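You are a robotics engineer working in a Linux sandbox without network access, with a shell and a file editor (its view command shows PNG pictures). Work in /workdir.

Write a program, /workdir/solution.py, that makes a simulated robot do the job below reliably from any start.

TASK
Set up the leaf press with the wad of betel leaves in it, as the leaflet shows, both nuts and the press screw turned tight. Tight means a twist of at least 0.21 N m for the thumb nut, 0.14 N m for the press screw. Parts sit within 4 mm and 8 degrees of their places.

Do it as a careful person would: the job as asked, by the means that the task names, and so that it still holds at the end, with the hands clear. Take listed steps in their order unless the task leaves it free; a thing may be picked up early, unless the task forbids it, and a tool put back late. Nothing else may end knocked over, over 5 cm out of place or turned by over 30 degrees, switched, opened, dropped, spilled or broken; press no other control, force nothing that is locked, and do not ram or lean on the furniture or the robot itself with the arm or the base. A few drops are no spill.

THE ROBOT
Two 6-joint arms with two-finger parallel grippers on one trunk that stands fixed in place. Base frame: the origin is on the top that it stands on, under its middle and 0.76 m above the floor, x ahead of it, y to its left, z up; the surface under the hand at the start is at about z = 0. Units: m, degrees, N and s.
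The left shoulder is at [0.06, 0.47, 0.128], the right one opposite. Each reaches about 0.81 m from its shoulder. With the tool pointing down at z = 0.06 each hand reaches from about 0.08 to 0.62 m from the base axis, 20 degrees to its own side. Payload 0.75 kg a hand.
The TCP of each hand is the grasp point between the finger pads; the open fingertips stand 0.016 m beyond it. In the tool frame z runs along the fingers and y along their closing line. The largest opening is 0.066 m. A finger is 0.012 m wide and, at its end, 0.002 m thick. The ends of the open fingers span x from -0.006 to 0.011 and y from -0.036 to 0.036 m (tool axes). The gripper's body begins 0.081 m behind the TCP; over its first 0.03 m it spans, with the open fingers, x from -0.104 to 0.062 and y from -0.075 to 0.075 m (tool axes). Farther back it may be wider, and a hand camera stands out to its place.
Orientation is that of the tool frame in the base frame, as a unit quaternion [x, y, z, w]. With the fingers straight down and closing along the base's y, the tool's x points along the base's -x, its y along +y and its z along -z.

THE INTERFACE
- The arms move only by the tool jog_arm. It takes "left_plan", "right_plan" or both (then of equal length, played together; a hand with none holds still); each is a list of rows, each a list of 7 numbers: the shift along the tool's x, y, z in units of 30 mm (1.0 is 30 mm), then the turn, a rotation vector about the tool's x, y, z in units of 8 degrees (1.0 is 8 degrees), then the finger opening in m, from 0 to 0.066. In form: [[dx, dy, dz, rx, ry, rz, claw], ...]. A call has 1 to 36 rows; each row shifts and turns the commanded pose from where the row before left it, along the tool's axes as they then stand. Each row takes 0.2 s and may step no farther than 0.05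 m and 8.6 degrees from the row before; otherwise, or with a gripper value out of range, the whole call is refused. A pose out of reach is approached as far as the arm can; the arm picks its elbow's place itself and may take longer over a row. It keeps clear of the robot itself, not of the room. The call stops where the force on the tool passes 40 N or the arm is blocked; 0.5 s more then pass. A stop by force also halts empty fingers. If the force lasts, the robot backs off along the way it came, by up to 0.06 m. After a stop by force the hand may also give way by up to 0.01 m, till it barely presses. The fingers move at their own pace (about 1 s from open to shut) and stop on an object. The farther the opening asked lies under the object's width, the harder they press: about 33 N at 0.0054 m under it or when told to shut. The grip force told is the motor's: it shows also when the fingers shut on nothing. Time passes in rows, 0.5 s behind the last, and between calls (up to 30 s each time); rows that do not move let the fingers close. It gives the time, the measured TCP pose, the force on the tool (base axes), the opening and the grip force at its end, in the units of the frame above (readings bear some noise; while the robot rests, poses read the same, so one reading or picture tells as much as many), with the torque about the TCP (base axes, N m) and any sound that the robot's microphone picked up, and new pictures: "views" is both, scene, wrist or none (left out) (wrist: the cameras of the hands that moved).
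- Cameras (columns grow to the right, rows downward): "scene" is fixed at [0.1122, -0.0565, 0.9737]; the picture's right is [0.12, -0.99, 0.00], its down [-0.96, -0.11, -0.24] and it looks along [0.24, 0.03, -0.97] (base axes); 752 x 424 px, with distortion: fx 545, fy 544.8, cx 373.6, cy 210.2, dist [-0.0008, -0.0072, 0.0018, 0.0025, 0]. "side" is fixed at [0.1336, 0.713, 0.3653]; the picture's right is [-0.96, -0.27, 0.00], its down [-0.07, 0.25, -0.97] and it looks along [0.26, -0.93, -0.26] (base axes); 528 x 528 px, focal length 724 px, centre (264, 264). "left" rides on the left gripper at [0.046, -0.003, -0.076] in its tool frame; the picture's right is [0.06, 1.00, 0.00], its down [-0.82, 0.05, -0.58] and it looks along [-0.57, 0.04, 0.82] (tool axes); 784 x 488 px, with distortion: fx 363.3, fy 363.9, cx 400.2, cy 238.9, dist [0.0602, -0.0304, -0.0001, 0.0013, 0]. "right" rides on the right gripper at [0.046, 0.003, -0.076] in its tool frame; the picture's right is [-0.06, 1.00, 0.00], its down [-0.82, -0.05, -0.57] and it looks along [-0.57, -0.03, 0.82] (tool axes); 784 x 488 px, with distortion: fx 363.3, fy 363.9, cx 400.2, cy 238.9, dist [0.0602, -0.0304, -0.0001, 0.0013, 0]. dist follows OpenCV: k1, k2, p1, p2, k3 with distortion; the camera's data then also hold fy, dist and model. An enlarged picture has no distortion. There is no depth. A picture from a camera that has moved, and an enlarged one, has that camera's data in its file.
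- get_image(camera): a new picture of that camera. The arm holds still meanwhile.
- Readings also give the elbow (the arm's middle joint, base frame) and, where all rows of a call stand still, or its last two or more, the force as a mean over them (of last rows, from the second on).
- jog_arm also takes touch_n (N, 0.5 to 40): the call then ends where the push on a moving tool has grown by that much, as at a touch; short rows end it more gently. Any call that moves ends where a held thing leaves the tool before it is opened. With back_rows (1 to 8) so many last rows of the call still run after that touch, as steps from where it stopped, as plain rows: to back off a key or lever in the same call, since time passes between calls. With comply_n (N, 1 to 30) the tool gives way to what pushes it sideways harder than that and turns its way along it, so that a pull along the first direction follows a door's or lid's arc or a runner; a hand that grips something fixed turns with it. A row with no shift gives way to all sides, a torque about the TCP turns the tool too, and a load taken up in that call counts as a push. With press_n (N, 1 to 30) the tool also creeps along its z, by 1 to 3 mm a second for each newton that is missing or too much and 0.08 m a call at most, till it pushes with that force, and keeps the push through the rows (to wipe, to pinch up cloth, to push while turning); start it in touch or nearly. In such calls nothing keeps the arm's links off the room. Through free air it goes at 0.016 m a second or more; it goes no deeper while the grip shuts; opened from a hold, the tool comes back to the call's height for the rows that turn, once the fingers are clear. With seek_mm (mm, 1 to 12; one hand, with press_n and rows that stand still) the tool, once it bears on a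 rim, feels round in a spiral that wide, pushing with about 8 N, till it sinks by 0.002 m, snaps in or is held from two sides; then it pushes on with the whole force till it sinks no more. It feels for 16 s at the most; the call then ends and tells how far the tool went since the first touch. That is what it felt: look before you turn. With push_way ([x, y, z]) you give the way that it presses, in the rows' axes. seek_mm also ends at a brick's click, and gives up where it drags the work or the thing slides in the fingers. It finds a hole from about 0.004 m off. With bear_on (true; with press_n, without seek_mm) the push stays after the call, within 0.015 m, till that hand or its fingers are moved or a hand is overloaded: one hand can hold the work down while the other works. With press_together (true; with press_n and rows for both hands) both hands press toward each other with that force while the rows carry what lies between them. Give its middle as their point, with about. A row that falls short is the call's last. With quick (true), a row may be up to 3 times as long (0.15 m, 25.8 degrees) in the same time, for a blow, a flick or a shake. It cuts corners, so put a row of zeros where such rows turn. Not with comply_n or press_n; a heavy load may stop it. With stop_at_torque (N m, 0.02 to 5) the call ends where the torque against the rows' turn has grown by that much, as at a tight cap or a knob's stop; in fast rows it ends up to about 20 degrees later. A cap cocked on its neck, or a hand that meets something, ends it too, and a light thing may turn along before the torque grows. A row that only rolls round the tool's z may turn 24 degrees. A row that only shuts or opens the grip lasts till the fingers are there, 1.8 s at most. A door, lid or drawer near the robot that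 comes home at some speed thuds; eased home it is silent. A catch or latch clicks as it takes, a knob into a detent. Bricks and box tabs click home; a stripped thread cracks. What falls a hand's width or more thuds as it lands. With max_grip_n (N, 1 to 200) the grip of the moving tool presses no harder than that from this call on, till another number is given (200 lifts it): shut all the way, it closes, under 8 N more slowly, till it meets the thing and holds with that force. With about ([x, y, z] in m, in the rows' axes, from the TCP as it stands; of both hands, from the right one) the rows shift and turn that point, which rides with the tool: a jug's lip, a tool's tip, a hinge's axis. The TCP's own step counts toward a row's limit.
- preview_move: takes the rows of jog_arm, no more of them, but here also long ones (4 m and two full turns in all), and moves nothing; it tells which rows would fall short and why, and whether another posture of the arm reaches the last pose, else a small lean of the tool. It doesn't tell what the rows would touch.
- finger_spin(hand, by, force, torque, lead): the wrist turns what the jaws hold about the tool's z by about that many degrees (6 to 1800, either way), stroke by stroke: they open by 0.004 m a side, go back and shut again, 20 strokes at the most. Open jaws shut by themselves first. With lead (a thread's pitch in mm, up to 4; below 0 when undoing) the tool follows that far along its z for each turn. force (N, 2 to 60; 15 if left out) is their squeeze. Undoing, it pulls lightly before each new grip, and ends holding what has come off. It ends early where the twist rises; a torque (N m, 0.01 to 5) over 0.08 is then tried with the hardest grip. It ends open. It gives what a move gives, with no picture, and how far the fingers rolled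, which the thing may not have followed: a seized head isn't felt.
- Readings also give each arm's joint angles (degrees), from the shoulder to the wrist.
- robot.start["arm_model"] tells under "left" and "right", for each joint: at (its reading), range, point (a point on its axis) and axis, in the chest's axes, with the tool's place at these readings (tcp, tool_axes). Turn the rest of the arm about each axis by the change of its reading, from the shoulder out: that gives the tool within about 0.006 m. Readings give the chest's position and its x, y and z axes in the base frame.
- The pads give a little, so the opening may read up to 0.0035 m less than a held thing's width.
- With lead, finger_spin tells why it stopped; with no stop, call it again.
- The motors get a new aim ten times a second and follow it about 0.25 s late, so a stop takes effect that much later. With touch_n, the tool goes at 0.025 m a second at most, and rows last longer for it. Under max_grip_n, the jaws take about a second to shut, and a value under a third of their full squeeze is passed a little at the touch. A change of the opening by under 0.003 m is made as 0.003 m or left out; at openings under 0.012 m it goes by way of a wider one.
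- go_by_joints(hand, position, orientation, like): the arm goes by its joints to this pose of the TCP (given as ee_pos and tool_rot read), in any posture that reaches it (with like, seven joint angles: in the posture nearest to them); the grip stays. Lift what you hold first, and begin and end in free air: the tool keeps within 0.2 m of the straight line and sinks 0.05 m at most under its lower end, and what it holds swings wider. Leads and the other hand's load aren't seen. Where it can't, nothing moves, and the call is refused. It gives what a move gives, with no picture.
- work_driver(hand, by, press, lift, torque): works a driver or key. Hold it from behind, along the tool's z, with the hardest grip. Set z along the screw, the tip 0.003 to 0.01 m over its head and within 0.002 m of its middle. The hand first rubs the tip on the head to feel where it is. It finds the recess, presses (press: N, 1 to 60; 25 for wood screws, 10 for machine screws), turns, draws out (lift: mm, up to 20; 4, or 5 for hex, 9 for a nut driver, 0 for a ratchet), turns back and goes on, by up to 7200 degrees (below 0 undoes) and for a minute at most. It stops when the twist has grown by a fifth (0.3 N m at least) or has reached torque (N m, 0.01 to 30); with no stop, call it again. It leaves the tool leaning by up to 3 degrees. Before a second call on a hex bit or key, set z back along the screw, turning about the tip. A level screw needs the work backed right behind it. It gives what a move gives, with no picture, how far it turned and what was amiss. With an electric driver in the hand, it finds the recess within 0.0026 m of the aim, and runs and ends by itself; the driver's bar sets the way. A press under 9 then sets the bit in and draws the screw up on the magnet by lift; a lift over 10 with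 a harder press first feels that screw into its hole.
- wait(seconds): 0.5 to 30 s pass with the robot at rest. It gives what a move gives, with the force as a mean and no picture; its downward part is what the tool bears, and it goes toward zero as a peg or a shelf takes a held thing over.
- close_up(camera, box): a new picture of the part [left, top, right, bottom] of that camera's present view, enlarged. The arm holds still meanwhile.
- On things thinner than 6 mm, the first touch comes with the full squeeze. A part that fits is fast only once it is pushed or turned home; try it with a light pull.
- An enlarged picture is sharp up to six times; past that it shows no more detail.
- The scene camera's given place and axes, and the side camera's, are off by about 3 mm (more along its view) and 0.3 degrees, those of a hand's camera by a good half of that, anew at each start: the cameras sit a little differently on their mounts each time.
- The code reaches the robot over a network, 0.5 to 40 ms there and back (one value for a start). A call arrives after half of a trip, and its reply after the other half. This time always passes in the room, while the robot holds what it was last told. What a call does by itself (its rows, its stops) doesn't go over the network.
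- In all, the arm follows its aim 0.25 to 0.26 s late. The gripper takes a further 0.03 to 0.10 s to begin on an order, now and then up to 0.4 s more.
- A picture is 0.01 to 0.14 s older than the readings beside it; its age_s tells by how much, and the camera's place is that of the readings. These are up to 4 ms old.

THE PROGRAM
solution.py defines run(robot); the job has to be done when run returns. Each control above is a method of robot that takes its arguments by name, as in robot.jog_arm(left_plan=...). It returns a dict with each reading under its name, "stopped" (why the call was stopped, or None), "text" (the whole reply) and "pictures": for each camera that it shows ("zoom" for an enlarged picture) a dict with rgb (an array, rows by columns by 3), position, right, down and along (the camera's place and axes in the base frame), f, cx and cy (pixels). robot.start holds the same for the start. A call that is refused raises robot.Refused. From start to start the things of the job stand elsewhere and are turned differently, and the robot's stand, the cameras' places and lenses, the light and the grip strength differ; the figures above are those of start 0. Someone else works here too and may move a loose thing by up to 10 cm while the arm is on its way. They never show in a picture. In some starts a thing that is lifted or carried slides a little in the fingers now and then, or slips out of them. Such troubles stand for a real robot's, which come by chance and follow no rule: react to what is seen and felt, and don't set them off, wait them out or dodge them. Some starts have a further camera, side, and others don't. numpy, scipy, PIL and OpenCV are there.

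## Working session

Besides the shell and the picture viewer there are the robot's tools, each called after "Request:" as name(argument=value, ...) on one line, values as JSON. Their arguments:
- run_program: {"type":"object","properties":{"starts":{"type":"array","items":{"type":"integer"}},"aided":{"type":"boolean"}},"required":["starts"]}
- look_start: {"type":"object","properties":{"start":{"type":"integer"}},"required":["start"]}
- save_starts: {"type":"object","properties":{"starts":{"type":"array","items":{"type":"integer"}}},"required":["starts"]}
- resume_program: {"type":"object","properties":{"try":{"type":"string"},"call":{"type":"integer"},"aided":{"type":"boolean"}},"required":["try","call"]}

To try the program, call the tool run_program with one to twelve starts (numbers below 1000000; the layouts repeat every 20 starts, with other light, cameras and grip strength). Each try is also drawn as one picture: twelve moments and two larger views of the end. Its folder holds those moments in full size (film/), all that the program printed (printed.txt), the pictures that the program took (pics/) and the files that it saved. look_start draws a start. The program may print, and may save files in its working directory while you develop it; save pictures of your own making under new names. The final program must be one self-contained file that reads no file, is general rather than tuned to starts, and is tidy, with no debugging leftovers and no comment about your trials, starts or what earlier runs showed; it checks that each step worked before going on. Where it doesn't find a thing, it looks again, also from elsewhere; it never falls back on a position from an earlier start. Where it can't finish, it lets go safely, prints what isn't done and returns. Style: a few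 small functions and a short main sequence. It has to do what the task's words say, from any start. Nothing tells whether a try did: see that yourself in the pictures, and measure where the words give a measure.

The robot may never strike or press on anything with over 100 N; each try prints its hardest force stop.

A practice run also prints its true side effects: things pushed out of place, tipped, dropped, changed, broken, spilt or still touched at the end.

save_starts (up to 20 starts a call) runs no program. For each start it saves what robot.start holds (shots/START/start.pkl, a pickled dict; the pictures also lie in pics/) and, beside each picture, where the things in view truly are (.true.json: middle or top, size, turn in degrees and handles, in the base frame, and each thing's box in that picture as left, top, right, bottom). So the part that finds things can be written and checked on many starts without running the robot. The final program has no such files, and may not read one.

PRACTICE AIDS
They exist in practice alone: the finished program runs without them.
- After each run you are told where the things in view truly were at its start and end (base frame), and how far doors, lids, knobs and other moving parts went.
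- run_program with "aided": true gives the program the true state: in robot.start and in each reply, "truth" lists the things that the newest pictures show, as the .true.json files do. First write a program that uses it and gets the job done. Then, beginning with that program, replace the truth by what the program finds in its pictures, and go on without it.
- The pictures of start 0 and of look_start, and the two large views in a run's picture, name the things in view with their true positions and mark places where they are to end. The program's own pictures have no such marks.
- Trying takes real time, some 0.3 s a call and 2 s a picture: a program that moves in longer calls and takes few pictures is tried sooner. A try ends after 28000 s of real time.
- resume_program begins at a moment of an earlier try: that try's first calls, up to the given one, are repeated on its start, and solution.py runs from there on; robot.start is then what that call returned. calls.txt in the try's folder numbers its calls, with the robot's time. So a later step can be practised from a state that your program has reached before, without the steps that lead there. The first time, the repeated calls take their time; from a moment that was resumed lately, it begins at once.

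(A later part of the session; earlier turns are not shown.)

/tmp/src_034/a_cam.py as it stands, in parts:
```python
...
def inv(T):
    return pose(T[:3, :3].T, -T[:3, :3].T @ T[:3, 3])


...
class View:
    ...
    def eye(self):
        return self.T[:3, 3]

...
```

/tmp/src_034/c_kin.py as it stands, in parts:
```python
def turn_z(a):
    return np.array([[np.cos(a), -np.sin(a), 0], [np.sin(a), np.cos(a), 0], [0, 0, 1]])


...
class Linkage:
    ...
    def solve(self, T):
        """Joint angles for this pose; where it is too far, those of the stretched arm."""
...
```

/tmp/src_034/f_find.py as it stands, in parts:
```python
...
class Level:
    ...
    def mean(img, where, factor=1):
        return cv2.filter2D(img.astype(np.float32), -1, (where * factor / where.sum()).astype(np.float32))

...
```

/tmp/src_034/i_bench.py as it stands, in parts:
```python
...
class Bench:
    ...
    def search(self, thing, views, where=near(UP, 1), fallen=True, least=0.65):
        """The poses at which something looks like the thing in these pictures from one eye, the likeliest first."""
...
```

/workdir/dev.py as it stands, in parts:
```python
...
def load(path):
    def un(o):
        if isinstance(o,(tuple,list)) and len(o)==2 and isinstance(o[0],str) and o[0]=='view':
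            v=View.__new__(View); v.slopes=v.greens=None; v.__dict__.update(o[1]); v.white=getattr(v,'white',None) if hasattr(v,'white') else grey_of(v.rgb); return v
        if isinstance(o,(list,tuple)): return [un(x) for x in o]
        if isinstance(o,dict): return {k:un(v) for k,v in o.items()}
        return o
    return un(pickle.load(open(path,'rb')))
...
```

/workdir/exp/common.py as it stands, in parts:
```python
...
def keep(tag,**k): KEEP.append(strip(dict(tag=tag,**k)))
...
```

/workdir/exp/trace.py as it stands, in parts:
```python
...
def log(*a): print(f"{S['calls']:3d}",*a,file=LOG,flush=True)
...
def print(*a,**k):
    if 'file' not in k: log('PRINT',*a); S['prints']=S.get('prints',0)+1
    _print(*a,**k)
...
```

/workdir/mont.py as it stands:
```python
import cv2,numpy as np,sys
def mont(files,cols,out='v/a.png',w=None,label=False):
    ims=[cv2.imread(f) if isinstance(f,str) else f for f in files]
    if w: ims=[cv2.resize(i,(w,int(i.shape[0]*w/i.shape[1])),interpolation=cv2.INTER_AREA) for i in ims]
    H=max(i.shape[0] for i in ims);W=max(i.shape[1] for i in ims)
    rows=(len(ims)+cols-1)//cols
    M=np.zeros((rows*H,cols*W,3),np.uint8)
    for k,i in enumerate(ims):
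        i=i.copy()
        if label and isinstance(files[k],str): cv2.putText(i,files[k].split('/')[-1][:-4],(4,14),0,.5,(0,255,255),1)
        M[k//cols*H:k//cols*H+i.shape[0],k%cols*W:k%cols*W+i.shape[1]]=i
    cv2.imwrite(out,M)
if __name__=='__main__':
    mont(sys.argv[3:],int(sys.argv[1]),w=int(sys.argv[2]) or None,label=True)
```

```bash
cd /workdir && cat > t_ecc.py <<'E'
from dev import *
import re
num=lambda s:np.array([float(v) for v in s.split()])
for run in sys.argv[1:]:
    K={k['call']:k for k in pickle.load(open(f'runs/{run}/keep.pkl','rb'))}
    rows=[]; cur=None
    def flush():
        global rows
        if rows:
            A=np.array(rows); print(run[-2:],kind,side,len(A),'ecc',A[:,:2].mean(0),'sd',A[:,:2].std(0),'planned',A[:,2:4].mean(0),'hand',np.round(np.hypot(*A[:,4:6].T),0),'part',np.round(np.hypot(*A[:,6:8].T),0),'corr x %.1f'%np.corrcoef(A[:,0],A[:,2])[0,1])
        rows=[]
    for l in open(f'runs/{run}/log.txt'):
        if 'TIGHTEN' in l: flush(); kind=l.split()[-1]; cur=None
        if re.search(r'look . grip',l): k=K[int(l.split()[0])]; side=k['side'][0]; R=(k['T']@inv(k['eye']))[:3,:3]; prev,cur=cur,dict(R=R)
        elif cur is None: continue
        elif 'fit grip' in l:
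            d=num(re.search(r'\[([^\]]*)\]',l)[1])
            if prev and 'hand' in prev:
                M=turn_z(np.radians(284))[:2,:2]-np.eye(2); h=(prev['hand']@prev['R'])[:2]; p=(d@prev['R'])[:2]
                e=np.linalg.solve(M,p-h); rows.append([*e,*prev['plan'],*h,*p])
        elif 'ease left' in l: cur['plan']=(num(re.search(r'\[([^\]]*)\]',l)[1])@cur['R'])[:2]+(.5,0)
        elif 'fingers clasp' in l: cur['plan']=cur['plan']-(num(re.search(r'\[([^\]]*)\]',l)[1])@cur['R'])[:2]
        elif 'roll tighten' in l and 'STOP' not in l: cur['hand']=num(re.findall(r'\[([^\]]*)\]',l)[1])
    flush()
E
./py t_ecc.py 034_start78 034_start92 034_start44 034_start47 033_start55 033_start58 033_start59 033_start72 2>&1 | sed 's/\.00//g'
```

```text
numpy/lib/_function_base_impl.py:3057: RuntimeWarning: Degrees of freedom <= 0 for slice
  c = cov(x, y, rowvar, dtype=dtype)
numpy/lib/_function_base_impl.py:2914: RuntimeWarning: divide by zero encountered in divide
  c *= np.true_divide(1, fact)
numpy/lib/_function_base_impl.py:2914: RuntimeWarning: invalid value encountered in multiply
  c *= np.true_divide(1, fact)
78 nut r 7 ecc [ 2.24  0.17] sd [ 1.43  0.84] planned [ 1.17  0.22] hand [ 1  7  2  5  6  3  2] part [ 1  4  0  3  2  0  0] corr x 0.8
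78 nut l 8 ecc [ 1.02 -1.13] sd [ 0.81  0.45] planned [ 1.15  0.47] hand [ 3  3  2  3  2  2  2  1] part [ 0  0  0  0  0  0  0  0] corr x 0.8
78 screw l 7 ecc [ 1.29 -0.08] sd [ 0.70  0.12] planned [ 0.64  0.13] hand [ 3  1  2  1  2  1  1] part [ 0  0  0  0  0  0  0] corr x 0.9
92 nut r 7 ecc [-1.03 -0.85] sd [ 0.59  0.49] planned [ 0.15  0.37] hand [ 1  1  2  1  2  2  3] part [ 0  0  0  0  0  0  0] corr x 0.5
92 nut l 7 ecc [ 0.94  0.07] sd [ 0.43  0.30] planned [ 0.96  0.85] hand [ 1  1  1  1  2  2  1] part [ 0  0  0  0  0  0  0] corr x 0.9
92 screw l 8 ecc [ 1.27  0.13] sd [ 0.79  0.15] planned [ 0.99  0.72] hand [ 2  2  2  1  1  6  0  3] part [ 1  0  0  0  0  2  0  0] corr x 0.9
44 nut r 7 ecc [-0.75  0.09] sd [ 0.84  0.45] planned [-0.15  0.14] hand [ 0  1  1  2  1  2  2] part [ 0  0  0  0  0  0  0] corr x 0.7
44 nut r 8 ecc [-0.02 -0.04] sd [ 0.62  0.09] planned [ 0.57  0.90] hand [ 1  0  0  1  0  1  1  0] part [ 1  0  0  0  0  1  0  0] corr x 0.9
44 screw r 7 ecc [ 0.73 -0.13] sd [ 0.83  0.27] planned [ 0.12  0.54] hand [ 2  1  1  3  1  0  0] part [ 1  0  0  0  0  0  0] corr x 0.9
47 nut r 7 ecc [-0.83  0.03] sd [ 0.68  0.43] planned [-0.26  1.08] hand [ 1  1  0  1  3  1  1] part [ 0  0  0  0  0  0  0] corr x 0.6
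47 nut l 7 ecc [ 2.36  0.37] sd [ 0.92  1.19] planned [ 1.13 -0.14] hand [ 2  3  4  3  4  5  5] part [ 0  0  2  0  2  3  0] corr x 0.8
47 nut l 1 ecc [ 0.98 -1.09] sd [ 0  0] planned [ 0.50 -0] hand [ 2] part [ 0] corr x nan
47 screw l 7 ecc [ 1.03 -0.26] sd [ 0.54  0.13] planned [ 0.50  0.77] hand [ 3  2  0  1  1  2  1] part [ 0  0  0  0  0  0  0] corr x 0.8
55 nut r 7 ecc [ 0.06 -0.45] sd [ 0.73  0.51] planned [ 0.18  0.87] hand [ 1  1  1  2  1  1  0] part [ 0  0  0  0  0  0  0] corr x 0.4
55 nut l 8 ecc [ 0.97 -0.95] sd [ 1.30  0.83] planned [ 0.41 -0.66] hand [ 1  2  3  2  3  3  3  2] part [ 0  0  0  0  0  0  0  0] corr x 0.9
55 screw l 7 ecc [ 1.01 -0.44] sd [ 0.83  0.22] planned [ 0.45  0.04] hand [ 2  2  0  2  2  2  1] part [ 0  0  0  0  0  0  0] corr x 0.7
58 nut r 7 ecc [-0.57 -0.65] sd [ 0.59  0.39] planned [ 1.09  0.49] hand [ 1  2  1  2  1  1  2] part [ 0  0  0  0  0  0  0] corr x 0.9
58 nut l 7 ecc [ 0.78  0.04] sd [ 0.68  0.20] planned [ 0.33 -0.97] hand [ 2  1  2  0  1  1  1] part [ 0  0  0  0  0  0  0] corr x 0.6
59 nut r 7 ecc [-0.50 -0.31] sd [ 1.04  0.37] planned [ 0.53  1.14] hand [ 2  2  2  1  1  2  2] part [ 0  0  0  0  0  0  0] corr x 0.9
59 nut r 8 ecc [-0.48 -0.23] sd [ 0.56  0.63] planned [ 0.33  0.05] hand [ 1  2  1  1  1  2  1  1] part [ 0  0  0  0  0  0  0  0] corr x 0.5
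59 screw r 7 ecc [ 0.29 -0.08] sd [ 0.81  0.13] planned [ 0.46  0.20] hand [ 1  0  0  0  2  1  1] part [ 0  0  0  0  0  0  0] corr x 1.0
72 nut r 7 ecc [-0.80 -0.92] sd [ 1.04  0.48] planned [ 0.34 -0.62] hand [ 1  1  3  3  1  3  1] part [ 0  0  0  0  0  0  0] corr x 0.9
72 nut l 8 ecc [-0.11 -0.29] sd [ 0.98  0.49] planned [ 1.40  1.64] hand [ 0  1  0  0  2  2  0  2] part [ 0  0  0  0  2  0  0  0] corr x 0.8
```

```bash
cd /workdir && ls && wc -l src/* && cat build.sh && cat src/j_job.py
```

```text
__pycache__
build.sh
dev.py
e.py
ed.py
exp
lg
mk_set.py
mont.py
pics
py
rs
runs
shots
solution.py
src
start0
t_begin.py
t_body.py
t_body2.py
t_body3.py
t_cal1.py
t_cal2.py
t_col.py
t_dbg.py
t_det.py
t_det2.py
t_dim.py
t_dim2.py
t_dim3.py
t_drop.py
t_ecc.py
t_fin.py
t_fin2.py
t_force.py
t_fr.py
t_fr2.py
t_fr3.py
t_fr4.py
t_fr5.py
t_held.py
t_hist.py
t_hy.py
t_insp.py
t_isum.py
t_learn.py
t_loc.py
t_mask.py
t_mc.py
t_n1.py
t_n2.py
t_n3.py
t_n4.py
t_n5.py
t_plan.py
t_reach.py
t_reach2.py
t_route.py
t_s1.py
t_s2.py
t_s3.py
t_s4.py
t_s5.py
t_s6.py
t_s7.py
t_s8.py
t_s9.py
t_scan.py
t_scan2.py
t_scr.py
t_scr2.py
t_self.py
t_show.py
t_stat.py
t_stud.py
t_stud2.py
t_stud3.py
t_tmp.py
t_v.py
t_wad.py
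t_why.py
t_why2.py
t_z.py
tab.py
v
  109 src/a_cam.py
  114 src/b_map.py
   52 src/c_kin.py
  116 src/d_shape.py
   42 src/e_parts.py
  220 src/f_find.py
   76 src/f_fit.py
   52 src/f_room.py
  243 src/g_arm.py
  179 src/h_plan.py
  225 src/i_bench.py
  262 src/j_job.py
 1690 total
#!/bin/bash
# usage: build.sh main.py  -> solution.py
cd /workdir; for f in src/[a-y]_*.py "$@"; do cat $f; echo; echo; done > solution.py; python3 -m py_compile solution.py
STROKE = np.radians(142)
WRIST_FRICTION = 0.14
ON_THREAD = np.array([0.002, 0.002, 0.001, 0.01, 0.01, 0.01])
PROBES = 0.0012 * np.array([(0, 0, 0), (0, 0, 0), (0, 1, 0), (0, -1, 0), (1, 0, 0), (-1, 0, 0)])


def approach(bench, arm, part, grasp, lift=0.03):
    """Brings the open hand up to the part and makes sure that it is still there. Gives the tool's pose for the grasp."""
    bench.use(arm)
    spin, was = best_spin(arm, grasp, bench.room(part), part, lift=lift)[1], part.middle
    tool, arm.claw = spun(part.T, spin) @ grasp.T, grasp.opening
    arm.travel(arm.toward(tool, backed(tool, 0.035)), bench.room())
    view, others = arm.look(bench.cloth), bench.around(part)
    T, score, _ = best_fit(part.kind, [part.T], [view], others)
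    if score < 0.55 * FOUND[part.kind] or np.linalg.norm(np.cross(apply(T, part.shape.middle) - was, unit(was - view.eye))) > 0.005:
        raise Trouble(f"the {part.kind} isn't where it was")
    part.T = refit(part.kind, part.T, part.views + [view], LOOSE, (0.0008, 0.0004, 0.0003), others)[0]
    return spun(part.T, spin) @ grasp.T


def clasp(arm, part, grasp, tool, force=None):
    """Feels its way to this tool pose and shuts the fingers on the part."""
    if arm.ease(tool, way=tool[:3, 2], within=0.0013) > 0.003:
        raise Trouble(f"the fingers don't get round the {part.kind}")
    arm.relax()
    arm.fingers(0, force or GRIPS[part.kind][0])
    if abs(arm.width - grasp.width) > 0.006:
        raise Trouble(f"the fingers missed the {part.kind}")


def pick(bench, part):
    room = bench.room(part)
    part.askew = part.kind == "wad" and np.ptp(room.ground(part.points)) > 0.003
    arm, grasp, _ = route(bench.arms, room, part)
    tool = approach(bench, arm, part, grasp)
    clasp(arm, part, grasp, tool)
    arm.held, part.in_hand = part, inv(pose(tool[:3, :3], arm.tool[:3, 3])) @ part.T
    part.origin, part.T = Place(part.T), None
    bench.check_hand(carried=False)
    arm.go(lifted(arm.tool, 0.05))


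def watch(bench, place):
    """Fits the held part and its place in one picture. Trouble where it has slid so far that its way has to be planned anew."""
    part = bench.busy.held
    before, view = part.in_hand, bench.check_hand()
    slide = np.linalg.norm(part.in_hand - before, axis=0)
    if slide[2] > 0.1 or slide[3] > 0.005 or (part.askew and place is part.seat):
        raise Trouble(f"the {part.kind} has slid in the fingers")
    if place.host:
        bench.sight(place, view)


def down(arm, T, height, **how):
    """Feels its way with the held part to this height over the pose T, and gives the height that it has got to."""
    return arm.ease(lifted(T, height) @ inv(arm.held.in_hand), point=arm.held.in_hand[:3, 3], **how) + height


def sink(arm, place, T, steer=0.8):
    """Lets the held part down into its place. False where it stays on the rim."""
    fall, entry = place.fall(held_grasp(arm)), place.rim - 0.004
    if entry > max(fall, 0.003) and down(arm, T, entry, steer=steer) > entry + 0.0025:
        return False
    bears = place.snug or not place.host
    return down(arm, T, fall or (-0.004 if bears else -0.0015), steer=steer / 4 if bears and not fall else steer) < max(fall + 0.0025, 0.55 * place.rim)


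def lower(bench, arm, place):
    """Brings the held part over the place, lines it up by the hand's pictures and lowers it till it bears.
    A nut that misses has felt how high its stud truly is. After further misses it aims a little to each side."""
    bench.use(arm)
    part = arm.held
    spin = best_spin(arm, held_grasp(arm), bench.room(), part, place)[1]
    target = lambda: spun(place.T @ pose(p=PROBES[place.misses % len(PROBES)]), spin)
    arm.travel(arm.toward(*(lifted(target(), place.rim + height) @ inv(part.in_hand) for height in (0, 0.028))), bench.room())
    watch(bench, place)
    down(arm, target(), place.rim + 0.012)
    watch(bench, place)
    down(arm, target(), place.rim + 0.003, within=0.001 if place.host else 0.003)
    went_in = sink(arm, place, target()) or not place.host
    if not went_in and part.kind == "crossbar":
        arm.seek()
        went_in = sink(arm, place, target(), steer=0)
    if went_in and place.snug:
        bench.check_hand()
        went_in = gap(arm.tool @ part.in_hand, place.T)[2] < 0.55 * place.rim and (arm.tool @ part.in_hand)[2, 2] > np.cos(0.15)
    if not went_in:
        place.misses += 1
        if part.kind == "nut":
            bench.shift(bench.frame, lifted(bench.frame.T, np.clip(gap(arm.tool @ part.in_hand, place.T)[2] - place.rim, -0.002, 0.002)))
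        raise Trouble(f"the {part.kind} doesn't go in")


def put(bench, arm, place):
    """Sets the held part down at the place. The fingers part by a hair first, so that it stays upright."""
    part = arm.held
    lower(bench, arm, place)
    arm.relax()
    arm.held, part.T = None, place.T
    for wider in (0.0035, 0.0065):
        arm.fingers(arm.width + wider)
    arm.go(backed(arm.tool, 0.035))


def wrench(arm, twist):
    """Turns on in small steps till the wrist bears well over this twist. False if the fingers slip or the part turns on."""
    start = arm.tool
    for _ in range(14):
        arm.roll(np.radians(2), rest=2)
        if arm.twist > 1.25 * twist + WRIST_FRICTION:
            return True
        if np.linalg.norm(gap(arm.tool, start)[:3]) > 0.003:
            break
    return False


def turning_hold(bench, part):
    """The arm and the grasp from above that suit best to turn the part."""
    room = bench.room(part)
    holds = [(arm, grasp) for grasp in grasps(part.kind) if grasp.lean < 10 for arm in bench.arms]
    efforts = [best_spin(arm, grasp, room, part, lift=0)[0] + grasp.cost + 0.1 * grasp.lean for arm, grasp in holds]
    if min(efforts) == np.inf:
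        raise Trouble(f"no hand can turn the {part.kind}")
    return holds[np.argmin(efforts)]


def tighten(bench, part):
    """Runs a nut or the screw down its thread with the wrist's axis on its own, stroke by stroke.
    Where it meets resistance, takes it deep between the pads with the hardest grip, and pulls it tight."""
    (arm, grasp), (_, pitch, twist) = turning_hold(bench, part), THREADS[part.kind]
    axis, start = approach(bench, arm, part, grasp, lift=0) @ pose(p=(PADS, 0, 0)), part.middle

    def grip(angle, offset, force=None):
        arm.roll(angle - arm.q[5], rest=1)
        part.T = best_fit(part.kind, [part.T], [arm.look(bench.cloth)], bench.around(part), ON_THREAD)[0]
        tool = spun(pose(axis[:3, :3], axis[:3, 3] + part.middle - start), angle - arm.true.solve(axis)[5])
        clasp(arm, part, grasp, tool @ pose(p=offset), force)

    def release():
        arm.relax()
        arm.fingers(grasp.opening)

    for _ in range(14):
        grip(-STROKE, (-0.0005, 0, 0))
        stopped = arm.roll(2 * STROKE, pace=8, may_stop=True, stop_at_torque=0.1)
        part.T = lifted(part.T, -pitch * (arm.q[5] + STROKE) / (2 * np.pi))
        release()
        if stopped:
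            grip(arm.q[5] - np.radians(15), (-PADS, 0, 0.002), 200)
            tight = wrench(arm, twist)
            release()
            if tight:
                return arm.go(backed(arm.tool, 0.035))
    raise Trouble(f"the {part.kind} doesn't come tight")


def sits(bench, part):
    """Looks whether the part is where it belongs in the end: the wad anywhere in the basket, a nut or the screw well down its thread."""
    travel = THREADS.get(part.kind, [0])[0]
    home = lambda: lifted(part.seat.T, -travel)
    views = [bench.busy.look(bench.cloth)] + bench.look_round(apply(home(), 2 * part.shape.middle), 0.2, 1)
    if not bench.confirm(bench.frame, views):
        raise Moved("the frame has moved")
    tries = [lifted(home(), height) for height in np.arange(0, travel + 0.001, 0.003)]
    T, score, _ = best_fit(part.kind, tries, views, bench.around(part), ON_THREAD if travel else LOOSE)
    off, slack = gap(T, home())[:3], (0.015, 0.015) if part.kind == "wad" else (0.006, max(0.004, 0.6 * travel))
    part.seated = score > 0.55 * FOUND[part.kind] and np.all([np.linalg.norm(off[:2]), abs(off[2])] < np.array(slack)) and T[2, 2] > np.cos(0.14)
    part.T = nudge(home(), np.r_[off[:2], 0, 0, 0, 0]) if part.seated else part.T
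    return part.seated


def move(bench, part):
    """One move of the part toward its seat."""
    if not any(arm.held for arm in bench.arms):
        bench.find(part)
        there = part.at_seat(part.T)
        if there and part.kind in THREADS:
            tighten(bench, part)
            if not sits(bench, part):
                raise Trouble(f"the {part.kind} is tight before it is down")
        elif part.kind == "wad" and np.linalg.norm(part.middle - apply(part.seat.T, part.shape.middle)) < 0.016:
            part.seated = True
        if part.seated or (there and sits(bench, part)):
            return
        pick(bench, part)
    arm, _, place = route(bench.arms, bench.room(), part)
    put(bench, arm, place)
    if place is part.seat and part.kind not in THREADS:
        sits(bench, part)


def back_off(bench):
    """Gets the busy hand clear of whatever it is at, with empty fingers opened."""
    arm = bench.busy
    if arm:
        arm.relax()
        if not arm.held:
            arm.fingers(max(arm.claw, arm.width + 0.01))
        if arm.tool[2, 3] < 0.23:
            arm.go(lifted(arm.tool, 0.05) if arm.held else backed(arm.tool, 0.05))


def mount(bench, part):
    """Brings the part to its seat, and tries again where a move doesn't work."""
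    troubles, last = [], None
    for _ in range(20):
        try:
            if last:
                back_off(bench)
            if isinstance(last, Moved):
                bench.survey()
            last = None
            move(bench, part)
        except Trouble as trouble:
            last = trouble
            troubles.append(str(trouble))
            if troubles.count(str(trouble)) == len(PROBES):
                raise
            print(f"Trying again: {trouble}.")
        if part.seated:
            return
    raise Trouble(f"the {part.kind} can't be brought to its seat")


def withdraw(bench):
    """Sets down what is held and parks the hands."""
    back_off(bench)
    for arm in bench.arms:
        if arm.held:
            room, grasp, part = bench.room(), held_grasp(arm), arm.held
            put(bench, arm, min([part.origin] + stands(room, part.kind), key=lambda place: best_spin(arm, grasp, room, part, place)[0]))
    bench.use(None)


def steps(bench):
    """The parts in the leaflet's order, each with its seat. A nut's and the screw's is the start of the thread."""
    crossbar, basket, beaker, piston, wad, screw, nut, other_nut = bench.parts
    beaker.seat = Place(pose(p=(0, 0, 0.016)), bench.frame, rim=0.0065)
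    basket.seat = Place(pose(p=(0, 0, 0.0385)), bench.frame, rim=0.03)
    wad.seat = Place(pose(p=(0, 0, 0.002)), basket, rim=0.047, floor=0.049)
    piston.seat = Place(pose(p=(0, 0, 0.0197)), basket, rim=0.029)
    crossbar.seat = Place(pose(p=(0, 0, 0.117)), bench.frame, rim=0.026, snug=True)
    nut.seat = Place(pose(p=(-0.062, 0, 0.134)), bench.frame, rim=0.009, snug=True)
    other_nut.seat = Place(pose(p=(0.062, 0, 0.134)), bench.frame, rim=0.009, snug=True)
    screw.seat = Place(pose(), crossbar, rim=0.014, snug=True)
    return [beaker, basket, wad, piston, crossbar, nut, other_nut, screw]


def run(robot):
    bench = Bench(robot)
    parts = steps(bench)
    try:
        bench.begin()
        for part in parts:
            mount(bench, part)
    except Trouble as trouble:
        print(f"Stopped: {trouble}. Not done: " + ", ".join(part.kind for part in parts if not part.seated))
    for _ in range(3):
        try:
            return withdraw(bench)
        except Trouble as trouble:
            print(f"The hands aren't parked yet: {trouble}.")
```

```bash
cd /workdir && cat src/i_bench.py src/g_arm.py
```

```text
# the least scores of a fit to a thing on the table, and to one in the fingers
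FOUND = {"blue board": 0.22, "teal board": 0.22, "frame": 0.22, "crossbar": 0.3, "basket": 0.32, "beaker": 0.33, "piston": 0.27,
         "wad": 0.2, "screw": 0.26, "nut": 0.22}
HELD = {"crossbar": 0.3, "basket": 0.27, "beaker": 0.24, "piston": 0.18, "wad": 0.13, "screw": 0.3, "nut": 0.2}
SLEEVE = (0.075, 0, 0.034)
AROUND = 0.005 * np.vstack([np.zeros(3), np.eye(3), -np.eye(3)])
GRIPPED = np.array([0.002, 0.002, 0.0001, 0.02, 0.02, 0.03])
SLID = np.array([0.003, 0.001, 0.003, 0.03, 0.12, 0.03])
FAST = np.array([0.0004, 0.0004, 1e-4, 1e-4, 1e-4, 0.003])
SIDEWAYS = np.array([0.003, 0.003, 1e-4, 1e-4, 1e-4, 1e-4])


class Bench:
    """The robot at its table, and what it knows of the things there. One arm is busy at a time; the other is parked."""

    def __init__(self, robot):
        self.robot, self.arms = robot, [Arm(robot, side) for side in ("left", "right")]
        self.boards = [Thing("blue board"), Thing("teal board")]
        self.frame = Thing("frame")
        self.parts = [Thing(kind) for kind in ("crossbar", "basket", "beaker", "piston", "wad", "screw", "nut", "nut")]
        self.busy = self.scene = self.first = self.cloth = None

    def known(self, without=None):
        return [thing for thing in [*self.boards, self.frame, *self.parts] if thing.T is not None and thing is not without]

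    def room(self, without=None):
        return Room(self.known(without), self.cloth.dishes if self.cloth else np.zeros((0, 2)))

    def around(self, thing):
        """The shapes and poses of what may hide the thing."""
        others = [(other.shape, other.T) for other in self.known(thing) if other not in self.boards]
        return others + [(arm.held.shape, arm.tool @ arm.held.in_hand) for arm in self.arms if arm.held]

    def shift(self, thing, T):
        """Notes a new pose; what is seated goes along with the frame."""
        for part in self.parts:
            if part.seated and thing is self.frame:
                part.T = T @ inv(thing.T) @ part.T
        thing.T = T

    def begin(self):
        for arm in self.arms:
            arm.follow(joint_line([arm.q, arm.true.solve(arm.parking)]))
        self.survey()
        for part in self.parts:
            part.T = next(iter(self.search(part, self.scene, self.room().between_boards, fallen=False)), None)
        self.first, self.cloth = self.scene[0], Cloth(self.scene, self.known())

    def survey(self):
        """Takes the scene camera's pictures with both arms parked, and finds the boards and the frame in them."""
        self.use(None)
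        for _ in range(3):
            whole = View(self.robot.get_image(camera="scene")["pictures"]["scene"], self.first and self.first.white)
            pieces = [close_up(self.robot, "scene", whole, np.array([x, y, 0]), 0.135) for x in (0.2, 0.42) for y in (-0.22, 0, 0.22)]
            self.scene = [whole] + [view for view in pieces if view]
            if all([self.place(thing) for thing in (*self.boards, self.frame)]):
                return
        raise Trouble("the frame and the boards aren't to be seen")

    def place(self, thing):
        """Finds a board or the frame in the scene camera's pictures. A pose that they bear out stays, as the hands' are sharper."""
        if thing.T is not None:
            T, score, _ = best_fit(thing.kind, [thing.T], self.scene[1:], self.around(thing))
            if score > FOUND[thing.kind] and np.linalg.norm(apply(T, thing.shape.points) - thing.points, axis=1).max() < 0.008:
                return True
        T = find_board(thing.kind, self.scene[1:]) if thing in self.boards else next(iter(self.search(thing, self.scene, least=1)), None)
        if T is not None:
            self.shift(thing, spun(T, np.pi) if thing is self.frame and thing.T is not None and T[:3, 0] @ thing.T[:3, 0] < 0 else T)
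        return thing.T is not None

    def candidates(self, thing, views, where, fallen=True, count=4):
        """Groups of poses that the thing may have in these pictures from one eye, away from the other parts."""
        taken = [part.middle for part in self.parts if part.T is not None and thing not in (part, self.frame)] + thing.not_at
        taken += [apply(self.boards[1].T, SLEEVE)] if thing.kind == "nut" else []
        eye = views[0].eye

        def allowed(P):
            rays, ok = unit(P - eye), where(P) & ~np.any([near(arm.told.shoulder, 0.14)(P) for arm in self.arms], axis=0)
            if thing.kind == "crossbar":
                ok &= (abs(apply(inv(self.frame.T), P)[..., :2]) > self.frame.shape.boxes[0, 1, :2]).any(axis=-1)
            for spot in taken:
                ok &= rays @ unit(spot - eye) < np.cos(0.016 / np.linalg.norm(spot - eye))
            return ok
        return guesses(thing.kind, views, allowed, count, fallen)

    def search(self, thing, views, where=near(UP, 1), fallen=True, least=0.65):
        """The poses at which something looks like the thing in these pictures from one eye, the likeliest first."""
        found = []
        for tries in self.candidates(thing, views, where, fallen):
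            middle = apply(tries[0], thing.shape.middle)
            sharp = [view for border in (120, 60, 20) for view in views[1:] if view.shows(middle, border)][:1]
            T, score, sight = best_fit(thing.kind, tries, sharp or views[:1], self.around(thing))
            found.append((T, score * min(1, sight / 0.6) * (0.7 if views[1:] and not sharp else 1)))
        return self.likely(thing, found, least, 0.012)

    def likely(self, thing, fits, least, slack):
        """Of these poses and scores, the poses that fit well enough and that the thing can rest in; the best first, and upright counts."""
        room, steepest = thing in self.parts and self.room(thing), max(LOOKS[thing.kind][3], default=0) + 25
        fits = sorted(fits, key=lambda result: -result[1] * (1.15 if result[0][2, 2] > 0.5 else 1))
        return [T for T, score, *_ in fits if score > least * FOUND[thing.kind] and np.degrees(np.arccos(np.clip(T[2, 2], -1, 1))) < steepest
                and (not room or thing.at_seat(T) or room.bears(apply(T, thing.shape.points), slack))]

    def use(self, arm):
        """Parks the other arm. An arm learns from high up where it truly is before it goes near anything."""
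        if self.busy not in (None, arm):
            self.busy.travel(self.busy.parking, self.room())
        self.busy, views = arm, []
        for x in (0.15, 0.3, 0.1, 0.4, 0.2) if arm else ():
            if not arm.placed:
                views += self.look_at(np.array([x, self.frame.T[1, 3], 0]), 0.4, views)
        if arm and not arm.placed:
            raise Trouble(f"the {arm.side} hand's camera finds no bearings")

    def look_at(self, point, distance, unlike=()):
        """The busy hand's picture of the point, in a list that is empty where it can't get one."""
        arm, room = self.busy, self.room()
        T = viewpoint(arm, room, point, distance, unlike)
        if T is None:
            return []
        arm.travel(T, room)
        if not arm.held and arm.claw < OPEN:
            arm.fingers(OPEN)
        return [arm.look(self.cloth)]

    def look_round(self, point, distance, count):
        """Pictures of the point from several sides, by the nearer hand if it can."""
        for arm in sorted(self.arms, key=lambda arm: abs(arm.told.shoulder[1] - point[1]) - 0.12 * (arm is self.busy)):
            self.use(arm)
            views = []
            for _ in range(count):
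                views += self.look_at(point, distance, views)
            if views:
                return views
        return []

    def confirm(self, thing, views):
        """Fits a thing again where it was; what stands fast stays close to that, unless another pose fits clearly better.
        False where these pictures should show it there and don't."""
        fixed, others = thing.seated or thing not in self.parts, self.around(thing)
        T, score, sight = best_fit(thing.kind, [thing.T], views, others, ON_TABLE if fixed else LOOSE)
        kept = refit(thing.kind, thing.T, views, FAST, (0.0008, 0.0005, 0.0004), others)
        if fixed and score < 1.3 * kept[1]:
            T, score, sight = kept
        if score > FOUND[thing.kind] and sight > (0.1 if T is kept[0] else 0.3):
            self.shift(thing, T)
        return score > 0.65 * FOUND[thing.kind] or sight < 0.5

    def sight(self, place, view):
        """Fits the place's host again, and for a thread the stud or the hole itself."""
        for host in dict.fromkeys([self.frame, place.host]):
            if not self.confirm(host, [view]):
                raise Moved(f"the {host.kind} has moved")
        if self.busy.held.kind in THREADS:
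            mouth = Detail(host.shape, place.local[:3, 3] + UP * place.rim)
            fits = [fit(mouth, pose(p=(x, y, 0)) @ host.T, [view], SIDEWAYS, (0.001, 0.0005, 0.0003, 0.0002), self.around(host), host.T)
                    for x in (0, 0.002, -0.002) for y in (0, 0.002, -0.002)]
            T, found, sight = max(fits, key=lambda result: result[1] - 30 * np.linalg.norm(gap(result[0], host.T)))
            if found > 0.4 and sight > 0.6:
                self.shift(host, T)

    def inspect(self, part, least):
        """Finds the part's exact pose near where it is thought to be, and checks on its neighbours. False if it isn't there."""
        spot, results = part.middle, []
        views = self.look_round(np.r_[spot[:2], part.points[:, 2].max()], 0.17, 2)
        if views:
            groups = [[pose(p=shift) @ part.T for shift in AROUND]]
            groups += [tries for view in views for tries in self.candidates(part, [view], near(spot, 0.07), count=1)]
            results = [best_fit(part.kind, tries, views, self.around(part)) for tries in groups]
        found = self.likely(part, results, least, 0.007)
        part.T, part.views, part.not_at = (found[0], views, []) if found else (None, [], part.not_at + [spot])
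        for thing in self.known(part) if views else ():
            if not thing.seated and np.linalg.norm(thing.middle - spot) < 0.17 and not self.confirm(thing, views):
                if thing not in self.parts:
                    raise Moved(f"the {thing.kind} has moved")
                thing.T = next(iter(self.search(thing, views[-1:], near(thing.middle, 0.12), least=1.1)), thing.T)
        return part.T is not None

    def sightings(self, part):
        """Poses that the part may have: where it was, where the scene has changed, in its seat, elsewhere between the boards,
        and wherever else the hands' cameras show something like it."""
        yield part.T
        self.survey()
        changed, room = changes(self.scene[0], self.first), self.room()
        fresh = self.search(part, self.scene, changed)
        yield from fresh[:1] + [part.seat.T] + fresh[1:5]
        yield from self.search(part, self.scene, room.between_boards)[:3]
        for y in np.linspace(*room.sides, 4):
            for x in (0.15, 0.3, 0.45):
                for view in self.look_round(np.array([x, y, 0]), 0.28, 1):
                    yield from self.search(part, [view], lambda P: changed(P) | room.between_boards(P), least=1)[:1]

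    def find(self, part):
        """Makes sure of the part's pose."""
        for count, part.T in enumerate(self.sightings(part)):
            if part.T is None or any(np.linalg.norm(part.middle - spot) < 0.012 for spot in part.not_at):
                part.T = None
            elif self.inspect(part, least=1 if count else 0.8):
                return
        part.not_at = []
        raise Trouble(f"the {part.kind} isn't to be found")

    def check_hand(self, carried=True):
        """A picture of the busy hand, by which the part's pose in its fingers is fitted anew.
        One picture tells little of the depth, so that is kept unless the part shows to have slid."""
        arm, part = self.busy, self.busy.held
        view = arm.look(self.cloth)
        own = copy.copy(view)
        own.T = arm.eye

        def slid(shifts, turns):
            pivot, turns = pose(p=(PADS, 0, 0.01)), (0,) if part.kind == "wad" else turns
            return best_fit(part.kind, [nudge(pivot, np.r_[x, 0, z, 0, a, 0]) @ inv(pivot) @ part.in_hand
                                        for x, z in shifts for a in turns], [own], spread=SLID)
        T, score, _ = slid([(0, 0), (0, 0.004)], (0, 0.2, -0.2))
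        seen = [unit(apply(place, part.shape.middle) - own.eye) for place in (T, part.in_hand)]
        if score < 1.3 * HELD[part.kind]:
            T, score, _ = slid([(x, z) for x in (0, 0.005, -0.005) for z in (0, 0.005, -0.005, 0.01)], np.linspace(-0.75, 0.75, 7))
        elif not carried or (np.linalg.norm(seen[0] - seen[1]) < 0.012 and np.linalg.norm(gap(T, part.in_hand)[3:]) < 0.06):
            kept, kept_score, _ = best_fit(part.kind, [part.in_hand], [own], spread=GRIPPED)
            T = kept if kept_score > 0.8 * score else T
        if score > HELD[part.kind]:
            part.in_hand = T
        else:
            part.askew = True
        return view
DOWN = np.diag([-1.0, 1.0, -1.0])
OPEN = 0.066
POLE = np.array([-0.03, 0.0])
SAG = np.radians([0, -0.3, 0.1, 0, 0, 0])
FRICTION = np.radians([0.22, 0.6, 0.55, 0.15, 0.25, 0.25])
SLACK = np.radians([0.035, 0.08, 0.1, 0.08, 0.1, 0.2])
PACE = 1 / np.radians([3.5, 3, 5, 7, 7, 8])


class Trouble(Exception):
    """A step didn't work."""


class Moved(Trouble):
    """The frame or a board isn't where it was."""


class Arm:
    """One arm. Poses are true ones in the cloth's frame; the joints' own errors are learnt from the hand's pictures."""

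    def __init__(self, robot, side):
        self.robot, self.side = robot, side
        chest = pose(np.array(robot.start["chest axes"], float).T, robot.start["chest position"])
        self.told = self.true = Linkage(apply(chest, robot.start["arm_model"][side]["point"][1]))
        self.doubt = np.diag(np.square([0.02, 0.02, 0.02, 0.06, 0.06, 0.04, 0.01, 0.008, 0.004, 0.006, 0.006, 0.001, 0.001, 0.002]))
        self.claw, self.lead, self.held, self.placed = OPEN, SAG, None, False
        self.take(robot.start)
        self.aim = self.seen_at = self.q
        self.lens = View(robot.start["pictures"][side])
        self.eye = self.calibrate(self.lens)

    def take(self, reply):
        get = lambda key: reply[f"{self.side}_{key}"]
        self.read = pose(Rotation.from_quat(get("tool_rot")).as_matrix(), get("ee_pos"))
        self.q, self.width, self.reply = self.told.solve(self.read), get("grip_width"), reply
        self.force, self.twist = np.array(get("ft_force")), -self.read[:3, 2] @ get("moment")
        return reply

    @property
    def tool(self):
        return self.true.forward(self.q)

    def calibrate(self, view):
        """The camera's pose on the hand, from the fingers in its picture."""
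        view.T = inv(self.read) @ view.told
        fingers = Fingers(self.width)
        tries = [fit(fingers, pose(p=(x, y, 0)), [view], [0.002] * 3 + [0.003] * 3, (0.001, 0.0005, 0.0003, 0.0002), about=np.eye(4))
                 for x in (-0.003, 0, 0.003) for y in (-0.002, 0, 0.002)]
        return inv(max(tries, key=lambda t: t[1])[0]) @ view.T

    def look(self, cloth):
        """A picture of the hand's camera, placed by the cloth in it; the arm learns where it truly is."""
        view = View(self.robot.get_image(camera=self.side)["pictures"][self.side], self.lens.white)
        fingers = Fingers(self.width)
        for piece in fingers.both(Fingers.WEDGE) + fingers.both(Fingers.ROOT):
            view.cover(piece, 3, self.eye)
        clear = view.free.copy()
        if self.held:
            for piece in self.held.shape.pieces:
                view.cover(apply(self.held.in_hand, piece), 8, self.eye)
        self.placed |= self.learn(cloth, view)
        view.free, view.T = clear, self.tool @ self.eye
        return view

    def learn(self, cloth, view):
        """Corrects the arm's errors by the cloth in the picture, unless that is too little to outweigh what is known."""
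        self.doubt[:6, :6] += np.eye(6) * (0.0004 + 0.0006 * np.abs(self.q - self.seen_at).max()) ** 2
        self.seen_at, start = self.q, self.true.errors
        camera = lambda errors: Linkage(self.told.shoulder, errors).forward(self.q) @ self.eye
        J = np.array([gap(camera(start + 1e-5 * e), camera(start)) * 1e5 for e in np.eye(len(start))]).T
        expected = J @ self.doubt @ J.T
        for rough in (False, True)[int(np.trace(expected[:3, :3]) > 0.004 ** 2):]:
            found = cloth.locate(view, camera(start), rough)
            if found:
                T, noise, count = found
                weight, off = np.linalg.inv(expected + noise + np.diag([0.0001] * 3 + [0.0004] * 3) ** 2), gap(T, camera(start))
                if count >= (25 if rough else 10) and off @ weight @ off < 40 + count:
                    gain, errors = self.doubt @ J.T @ weight, start
                    for _ in range(3):
                        errors = start + gain @ (gap(T, camera(errors)) + J @ (errors - start))
                    self.true, self.doubt = Linkage(self.told.shoulder, errors), self.doubt - gain @ J @ self.doubt
                    return True
        return False

    def rows_to(self, aim):
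        """The rows that take the commanded pose to that of these joint angles."""
        start = self.told.forward(self.aim)
        move, self.aim = gap(self.told.forward(aim), start), aim
        n = 1 + int(max(np.linalg.norm(move[:3]) / 0.048, np.degrees(np.linalg.norm(move[3:])) / 8.4))
        axes = [rot(move[3:] * i / n) @ start[:3, :3] for i in range(n)]
        return [[*(move[:3] @ R / n / 0.03), *(np.degrees(move[3:] @ R) / n / 8), self.claw] for R in axes]

    def still(self, n):
        return [[0] * 6 + [self.claw]] * n

    def play(self, rows, may_stop=False, **options):
        """Runs the rows and tells whether they were stopped. Trouble where they shouldn't be, or the part has left the fingers."""
        for i in range(0, len(rows), 36):
            plan = [[float(v) for v in row] for row in rows[i:i + 36]]
            stopped = self.take(self.robot.jog_arm(**{self.side + "_plan": plan}, **options))["stopped"]
            short = any("out of reach" in key for key in self.reply)
            if stopped or "press_n" in options:
                self.aim, self.lead = self.q, np.zeros(6)
            elif short:
                self.aim = self.q + self.lead
            if self.held and (self.width < 0.004 or "left the tool" in str(stopped)):
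                self.held, lost, T = None, self.held, self.tool @ self.held.in_hand
                lost.T = lifted(T, 0.004 - apply(T, lost.shape.points)[:, 2].min())
                raise Trouble(f"the {lost.kind} left the fingers")
            if short or (stopped and not may_stop):
                raise Trouble(stopped or f"the {self.side} arm falls short")
        return bool(stopped)

    def follow(self, path, rest=1):
        """Goes through these joint angles. Each joint's aim leads it by what its friction holds back,
        and by what it fell short of in the last move."""
        at, short, rows = self.q, self.aim - self.q - self.lead, []
        for q in np.clip(path, *Linkage.LIMITS):
            moves = abs(q - at) > SLACK
            self.lead = np.where(moves, SAG + FRICTION * np.sign(q - at), self.lead)
            at = np.where(moves, q, at)
            rows += self.rows_to(at + self.lead + short)
        self.play(rows + self.still(rest))

    def roll(self, angle, rest=0, pace=24, **options):
        """Turns the last joint alone, by at most pace degrees a row."""
        n = 1 + int(abs(np.degrees(angle)) / pace)
        self.aim = self.aim + angle * np.eye(6)[5]
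        return self.play([[0] * 5 + [np.degrees(angle) / n / 8, self.claw]] * n + self.still(rest), **options)

    def go(self, goal, step=0.01):
        """Goes straight to goal, or as far as the arm stretches."""
        start = self.tool
        move = gap(self.toward(start, goal), start)
        n = 1 + int(max(np.linalg.norm(move[:3]) / step, np.linalg.norm(move[3:]) / (8 * step)))
        self.follow([self.true.solve(nudge(start, move * i / n)) for i in range(1, n + 1)])

    def toward(self, start, goal):
        """The last pose on the line from start to goal that the arm reaches."""
        line = (nudge(start, gap(goal, start) * share) for share in np.linspace(1, 0, 11))
        return next((T for T in line if self.strain(T) < np.inf), start)

    def ease(self, goal, way=-UP, point=(0, 0, 0.02), within=1, steer=0.8):
        """Feels its way in small steps till the point of the tool is at its place in goal, or till the hand bears on something.
        Where it arrives too far to the side, it takes a new run-up. Gives how much of the way is left."""
        free, left, point, run_ups = max(2, -self.force @ way), np.inf, pose(p=point), 2
        for count in range(25):
            miss, before, push = gap(goal @ point, self.tool @ point), left, -self.force @ way
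            left = miss[:3] @ way
            miss[:3] -= way * left
            moving = before - left > 0.0008
            if count == 1 and moving and not self.held:
                free = max(free, push)
            if push > free + (5 if moving else 3.2):
                break
            free += 0.25 * moving * (push - free)
            step = np.clip(0.7 * left, 0.0015, 0.006)
            if left < 0.001:
                if not run_ups or max(np.linalg.norm(miss[:3]), -left / 2) < within:
                    break
                step, run_ups = left - 0.005, run_ups - 1
            self.follow([self.true.solve(nudge(self.tool @ point, steer * miss + np.r_[way * step, 0, 0, 0]) @ inv(point))], 0)
        return left

    def seek(self):
        """Presses down lightly and feels round for the hole."""
        self.relax()
        self.play(self.still(4), may_stop=True, press_n=6, seek_mm=4, push_way=[float(v) for v in -self.tool[2, :3]])

    def relax(self):
        """Takes the push off whatever the hand touches."""
        self.lead = SAG
        self.play(self.rows_to(self.q + self.lead))

    def fingers(self, opening, force=None):
        self.claw = float(np.clip(opening, 0, OPEN))
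        self.play(self.still(4), **({"max_grip_n": force} if force else {}))

    @property
    def parking(self):
        return downward(0, (0.25, self.told.shoulder[1], 0.27))

    def cloud(self):
        hand = hand_points(max(self.claw, self.width))
        return np.vstack([hand, apply(self.held.in_hand, self.held.shape.points)]) if self.held else hand

    def cramped(self, T):
        """Whether the arm at this pose comes too near the camera's post or its own base."""
        base, wrist, shares = self.told.shoulder, apply(T, -self.true.hand), np.array([[0], [0.25], [0.5], [1]])
        arm, hand = wrist + shares * (base - wrist), wrist + shares * (T[:3, 3] - wrist)
        return near(POLE, 0.125)(np.vstack([arm, hand])).any() or near(base, 0.18)(hand).any()

    def strain(self, T):
        """How awkward a pose is for the arm; infinite out of reach."""
        spare = np.degrees(self.true.spare(self.true.solve(T)))
        if (spare < (2, 1, 4, 3, 1, 3)).any() or self.cramped(T):
            return np.inf
        return (np.clip(1 - spare / (20, 10, 35, 20, 12, 25), 0, 1) ** 2).sum() * 2 + 1 + T[2, 2]

    def travel(self, goal, room):
        """Goes to goal by the shortest of some ways that keeps well clear of everything."""
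        cloud, start, end = self.cloud(), self.q, self.true.solve(goal)
        raised = lambda q, a: np.clip(q + np.radians(a) * np.array([0, -1, 0.3, 0, 0.7 * np.cos(q[3]), 0]), *Linkage.LIMITS)
        rng = np.random.default_rng(0)
        ways = [[start, raised(start, a), raised(end, b), end] for a in (0, 5, 10, 18, 28) for b in (0, 5, 10, 18, 28)]
        ways += [[start, raised(start, a), raised((start + end) / 2 + rng.normal(0, 0.3, 6), 20), raised(end, a), end] for a in (0, 5, 12) * 20]
        length = lambda way: np.linalg.norm(np.diff(way, axis=0)[:, :3], axis=1).sum()
        least, best = 25, None
        for way in sorted(ways, key=length):
            path, cost = joint_line(way), length(way)
            for q in np.vstack([np.linspace(a, b, 4)[1:] for a, b in zip([start, *path], path)]):
                if cost > least:
                    break
                T = self.true.forward(q)
                cost += room.risk(apply(T, cloud)) + 2 * self.cramped(T)
            if cost < least:
                least, best = cost, path
        if best is None:
            raise Trouble(f"the {self.side} arm finds no clear way")
        self.lead = self.aim - self.q
        self.follow(best, 2)


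def joint_line(way):
    """Joint angles through these corners, a row's worth apart."""
    return np.vstack([between(a * PACE, b * PACE, 1)[1:] / PACE for a, b in zip(way, way[1:]) if (a != b).any()] or way[-1:])


def close_up(robot, camera, view, point, radius):
    middle = view.project(np.asarray(point, float))
    half = view.K[0, 0] * radius / np.linalg.norm(view.eye - point)
    size = np.array(view.rgb.shape[1::-1])
    half = np.minimum(max(half, size[1] / 12) * size / size[1], size / 2)
    if np.any(middle < 0) or np.any(middle > size):
        return None
    middle = np.clip(middle, half, size - half)
    box = [int(v) for v in (*(middle - half), *(middle + half))]
    return View(robot.close_up(camera=camera, box=box)["pictures"]["zoom"], view.white)


def downward(yaw, p):
    """The tool pointing down; at yaw 0 its camera looks along the base's x."""
    return pose(rot(UP * yaw) @ DOWN, p)
```

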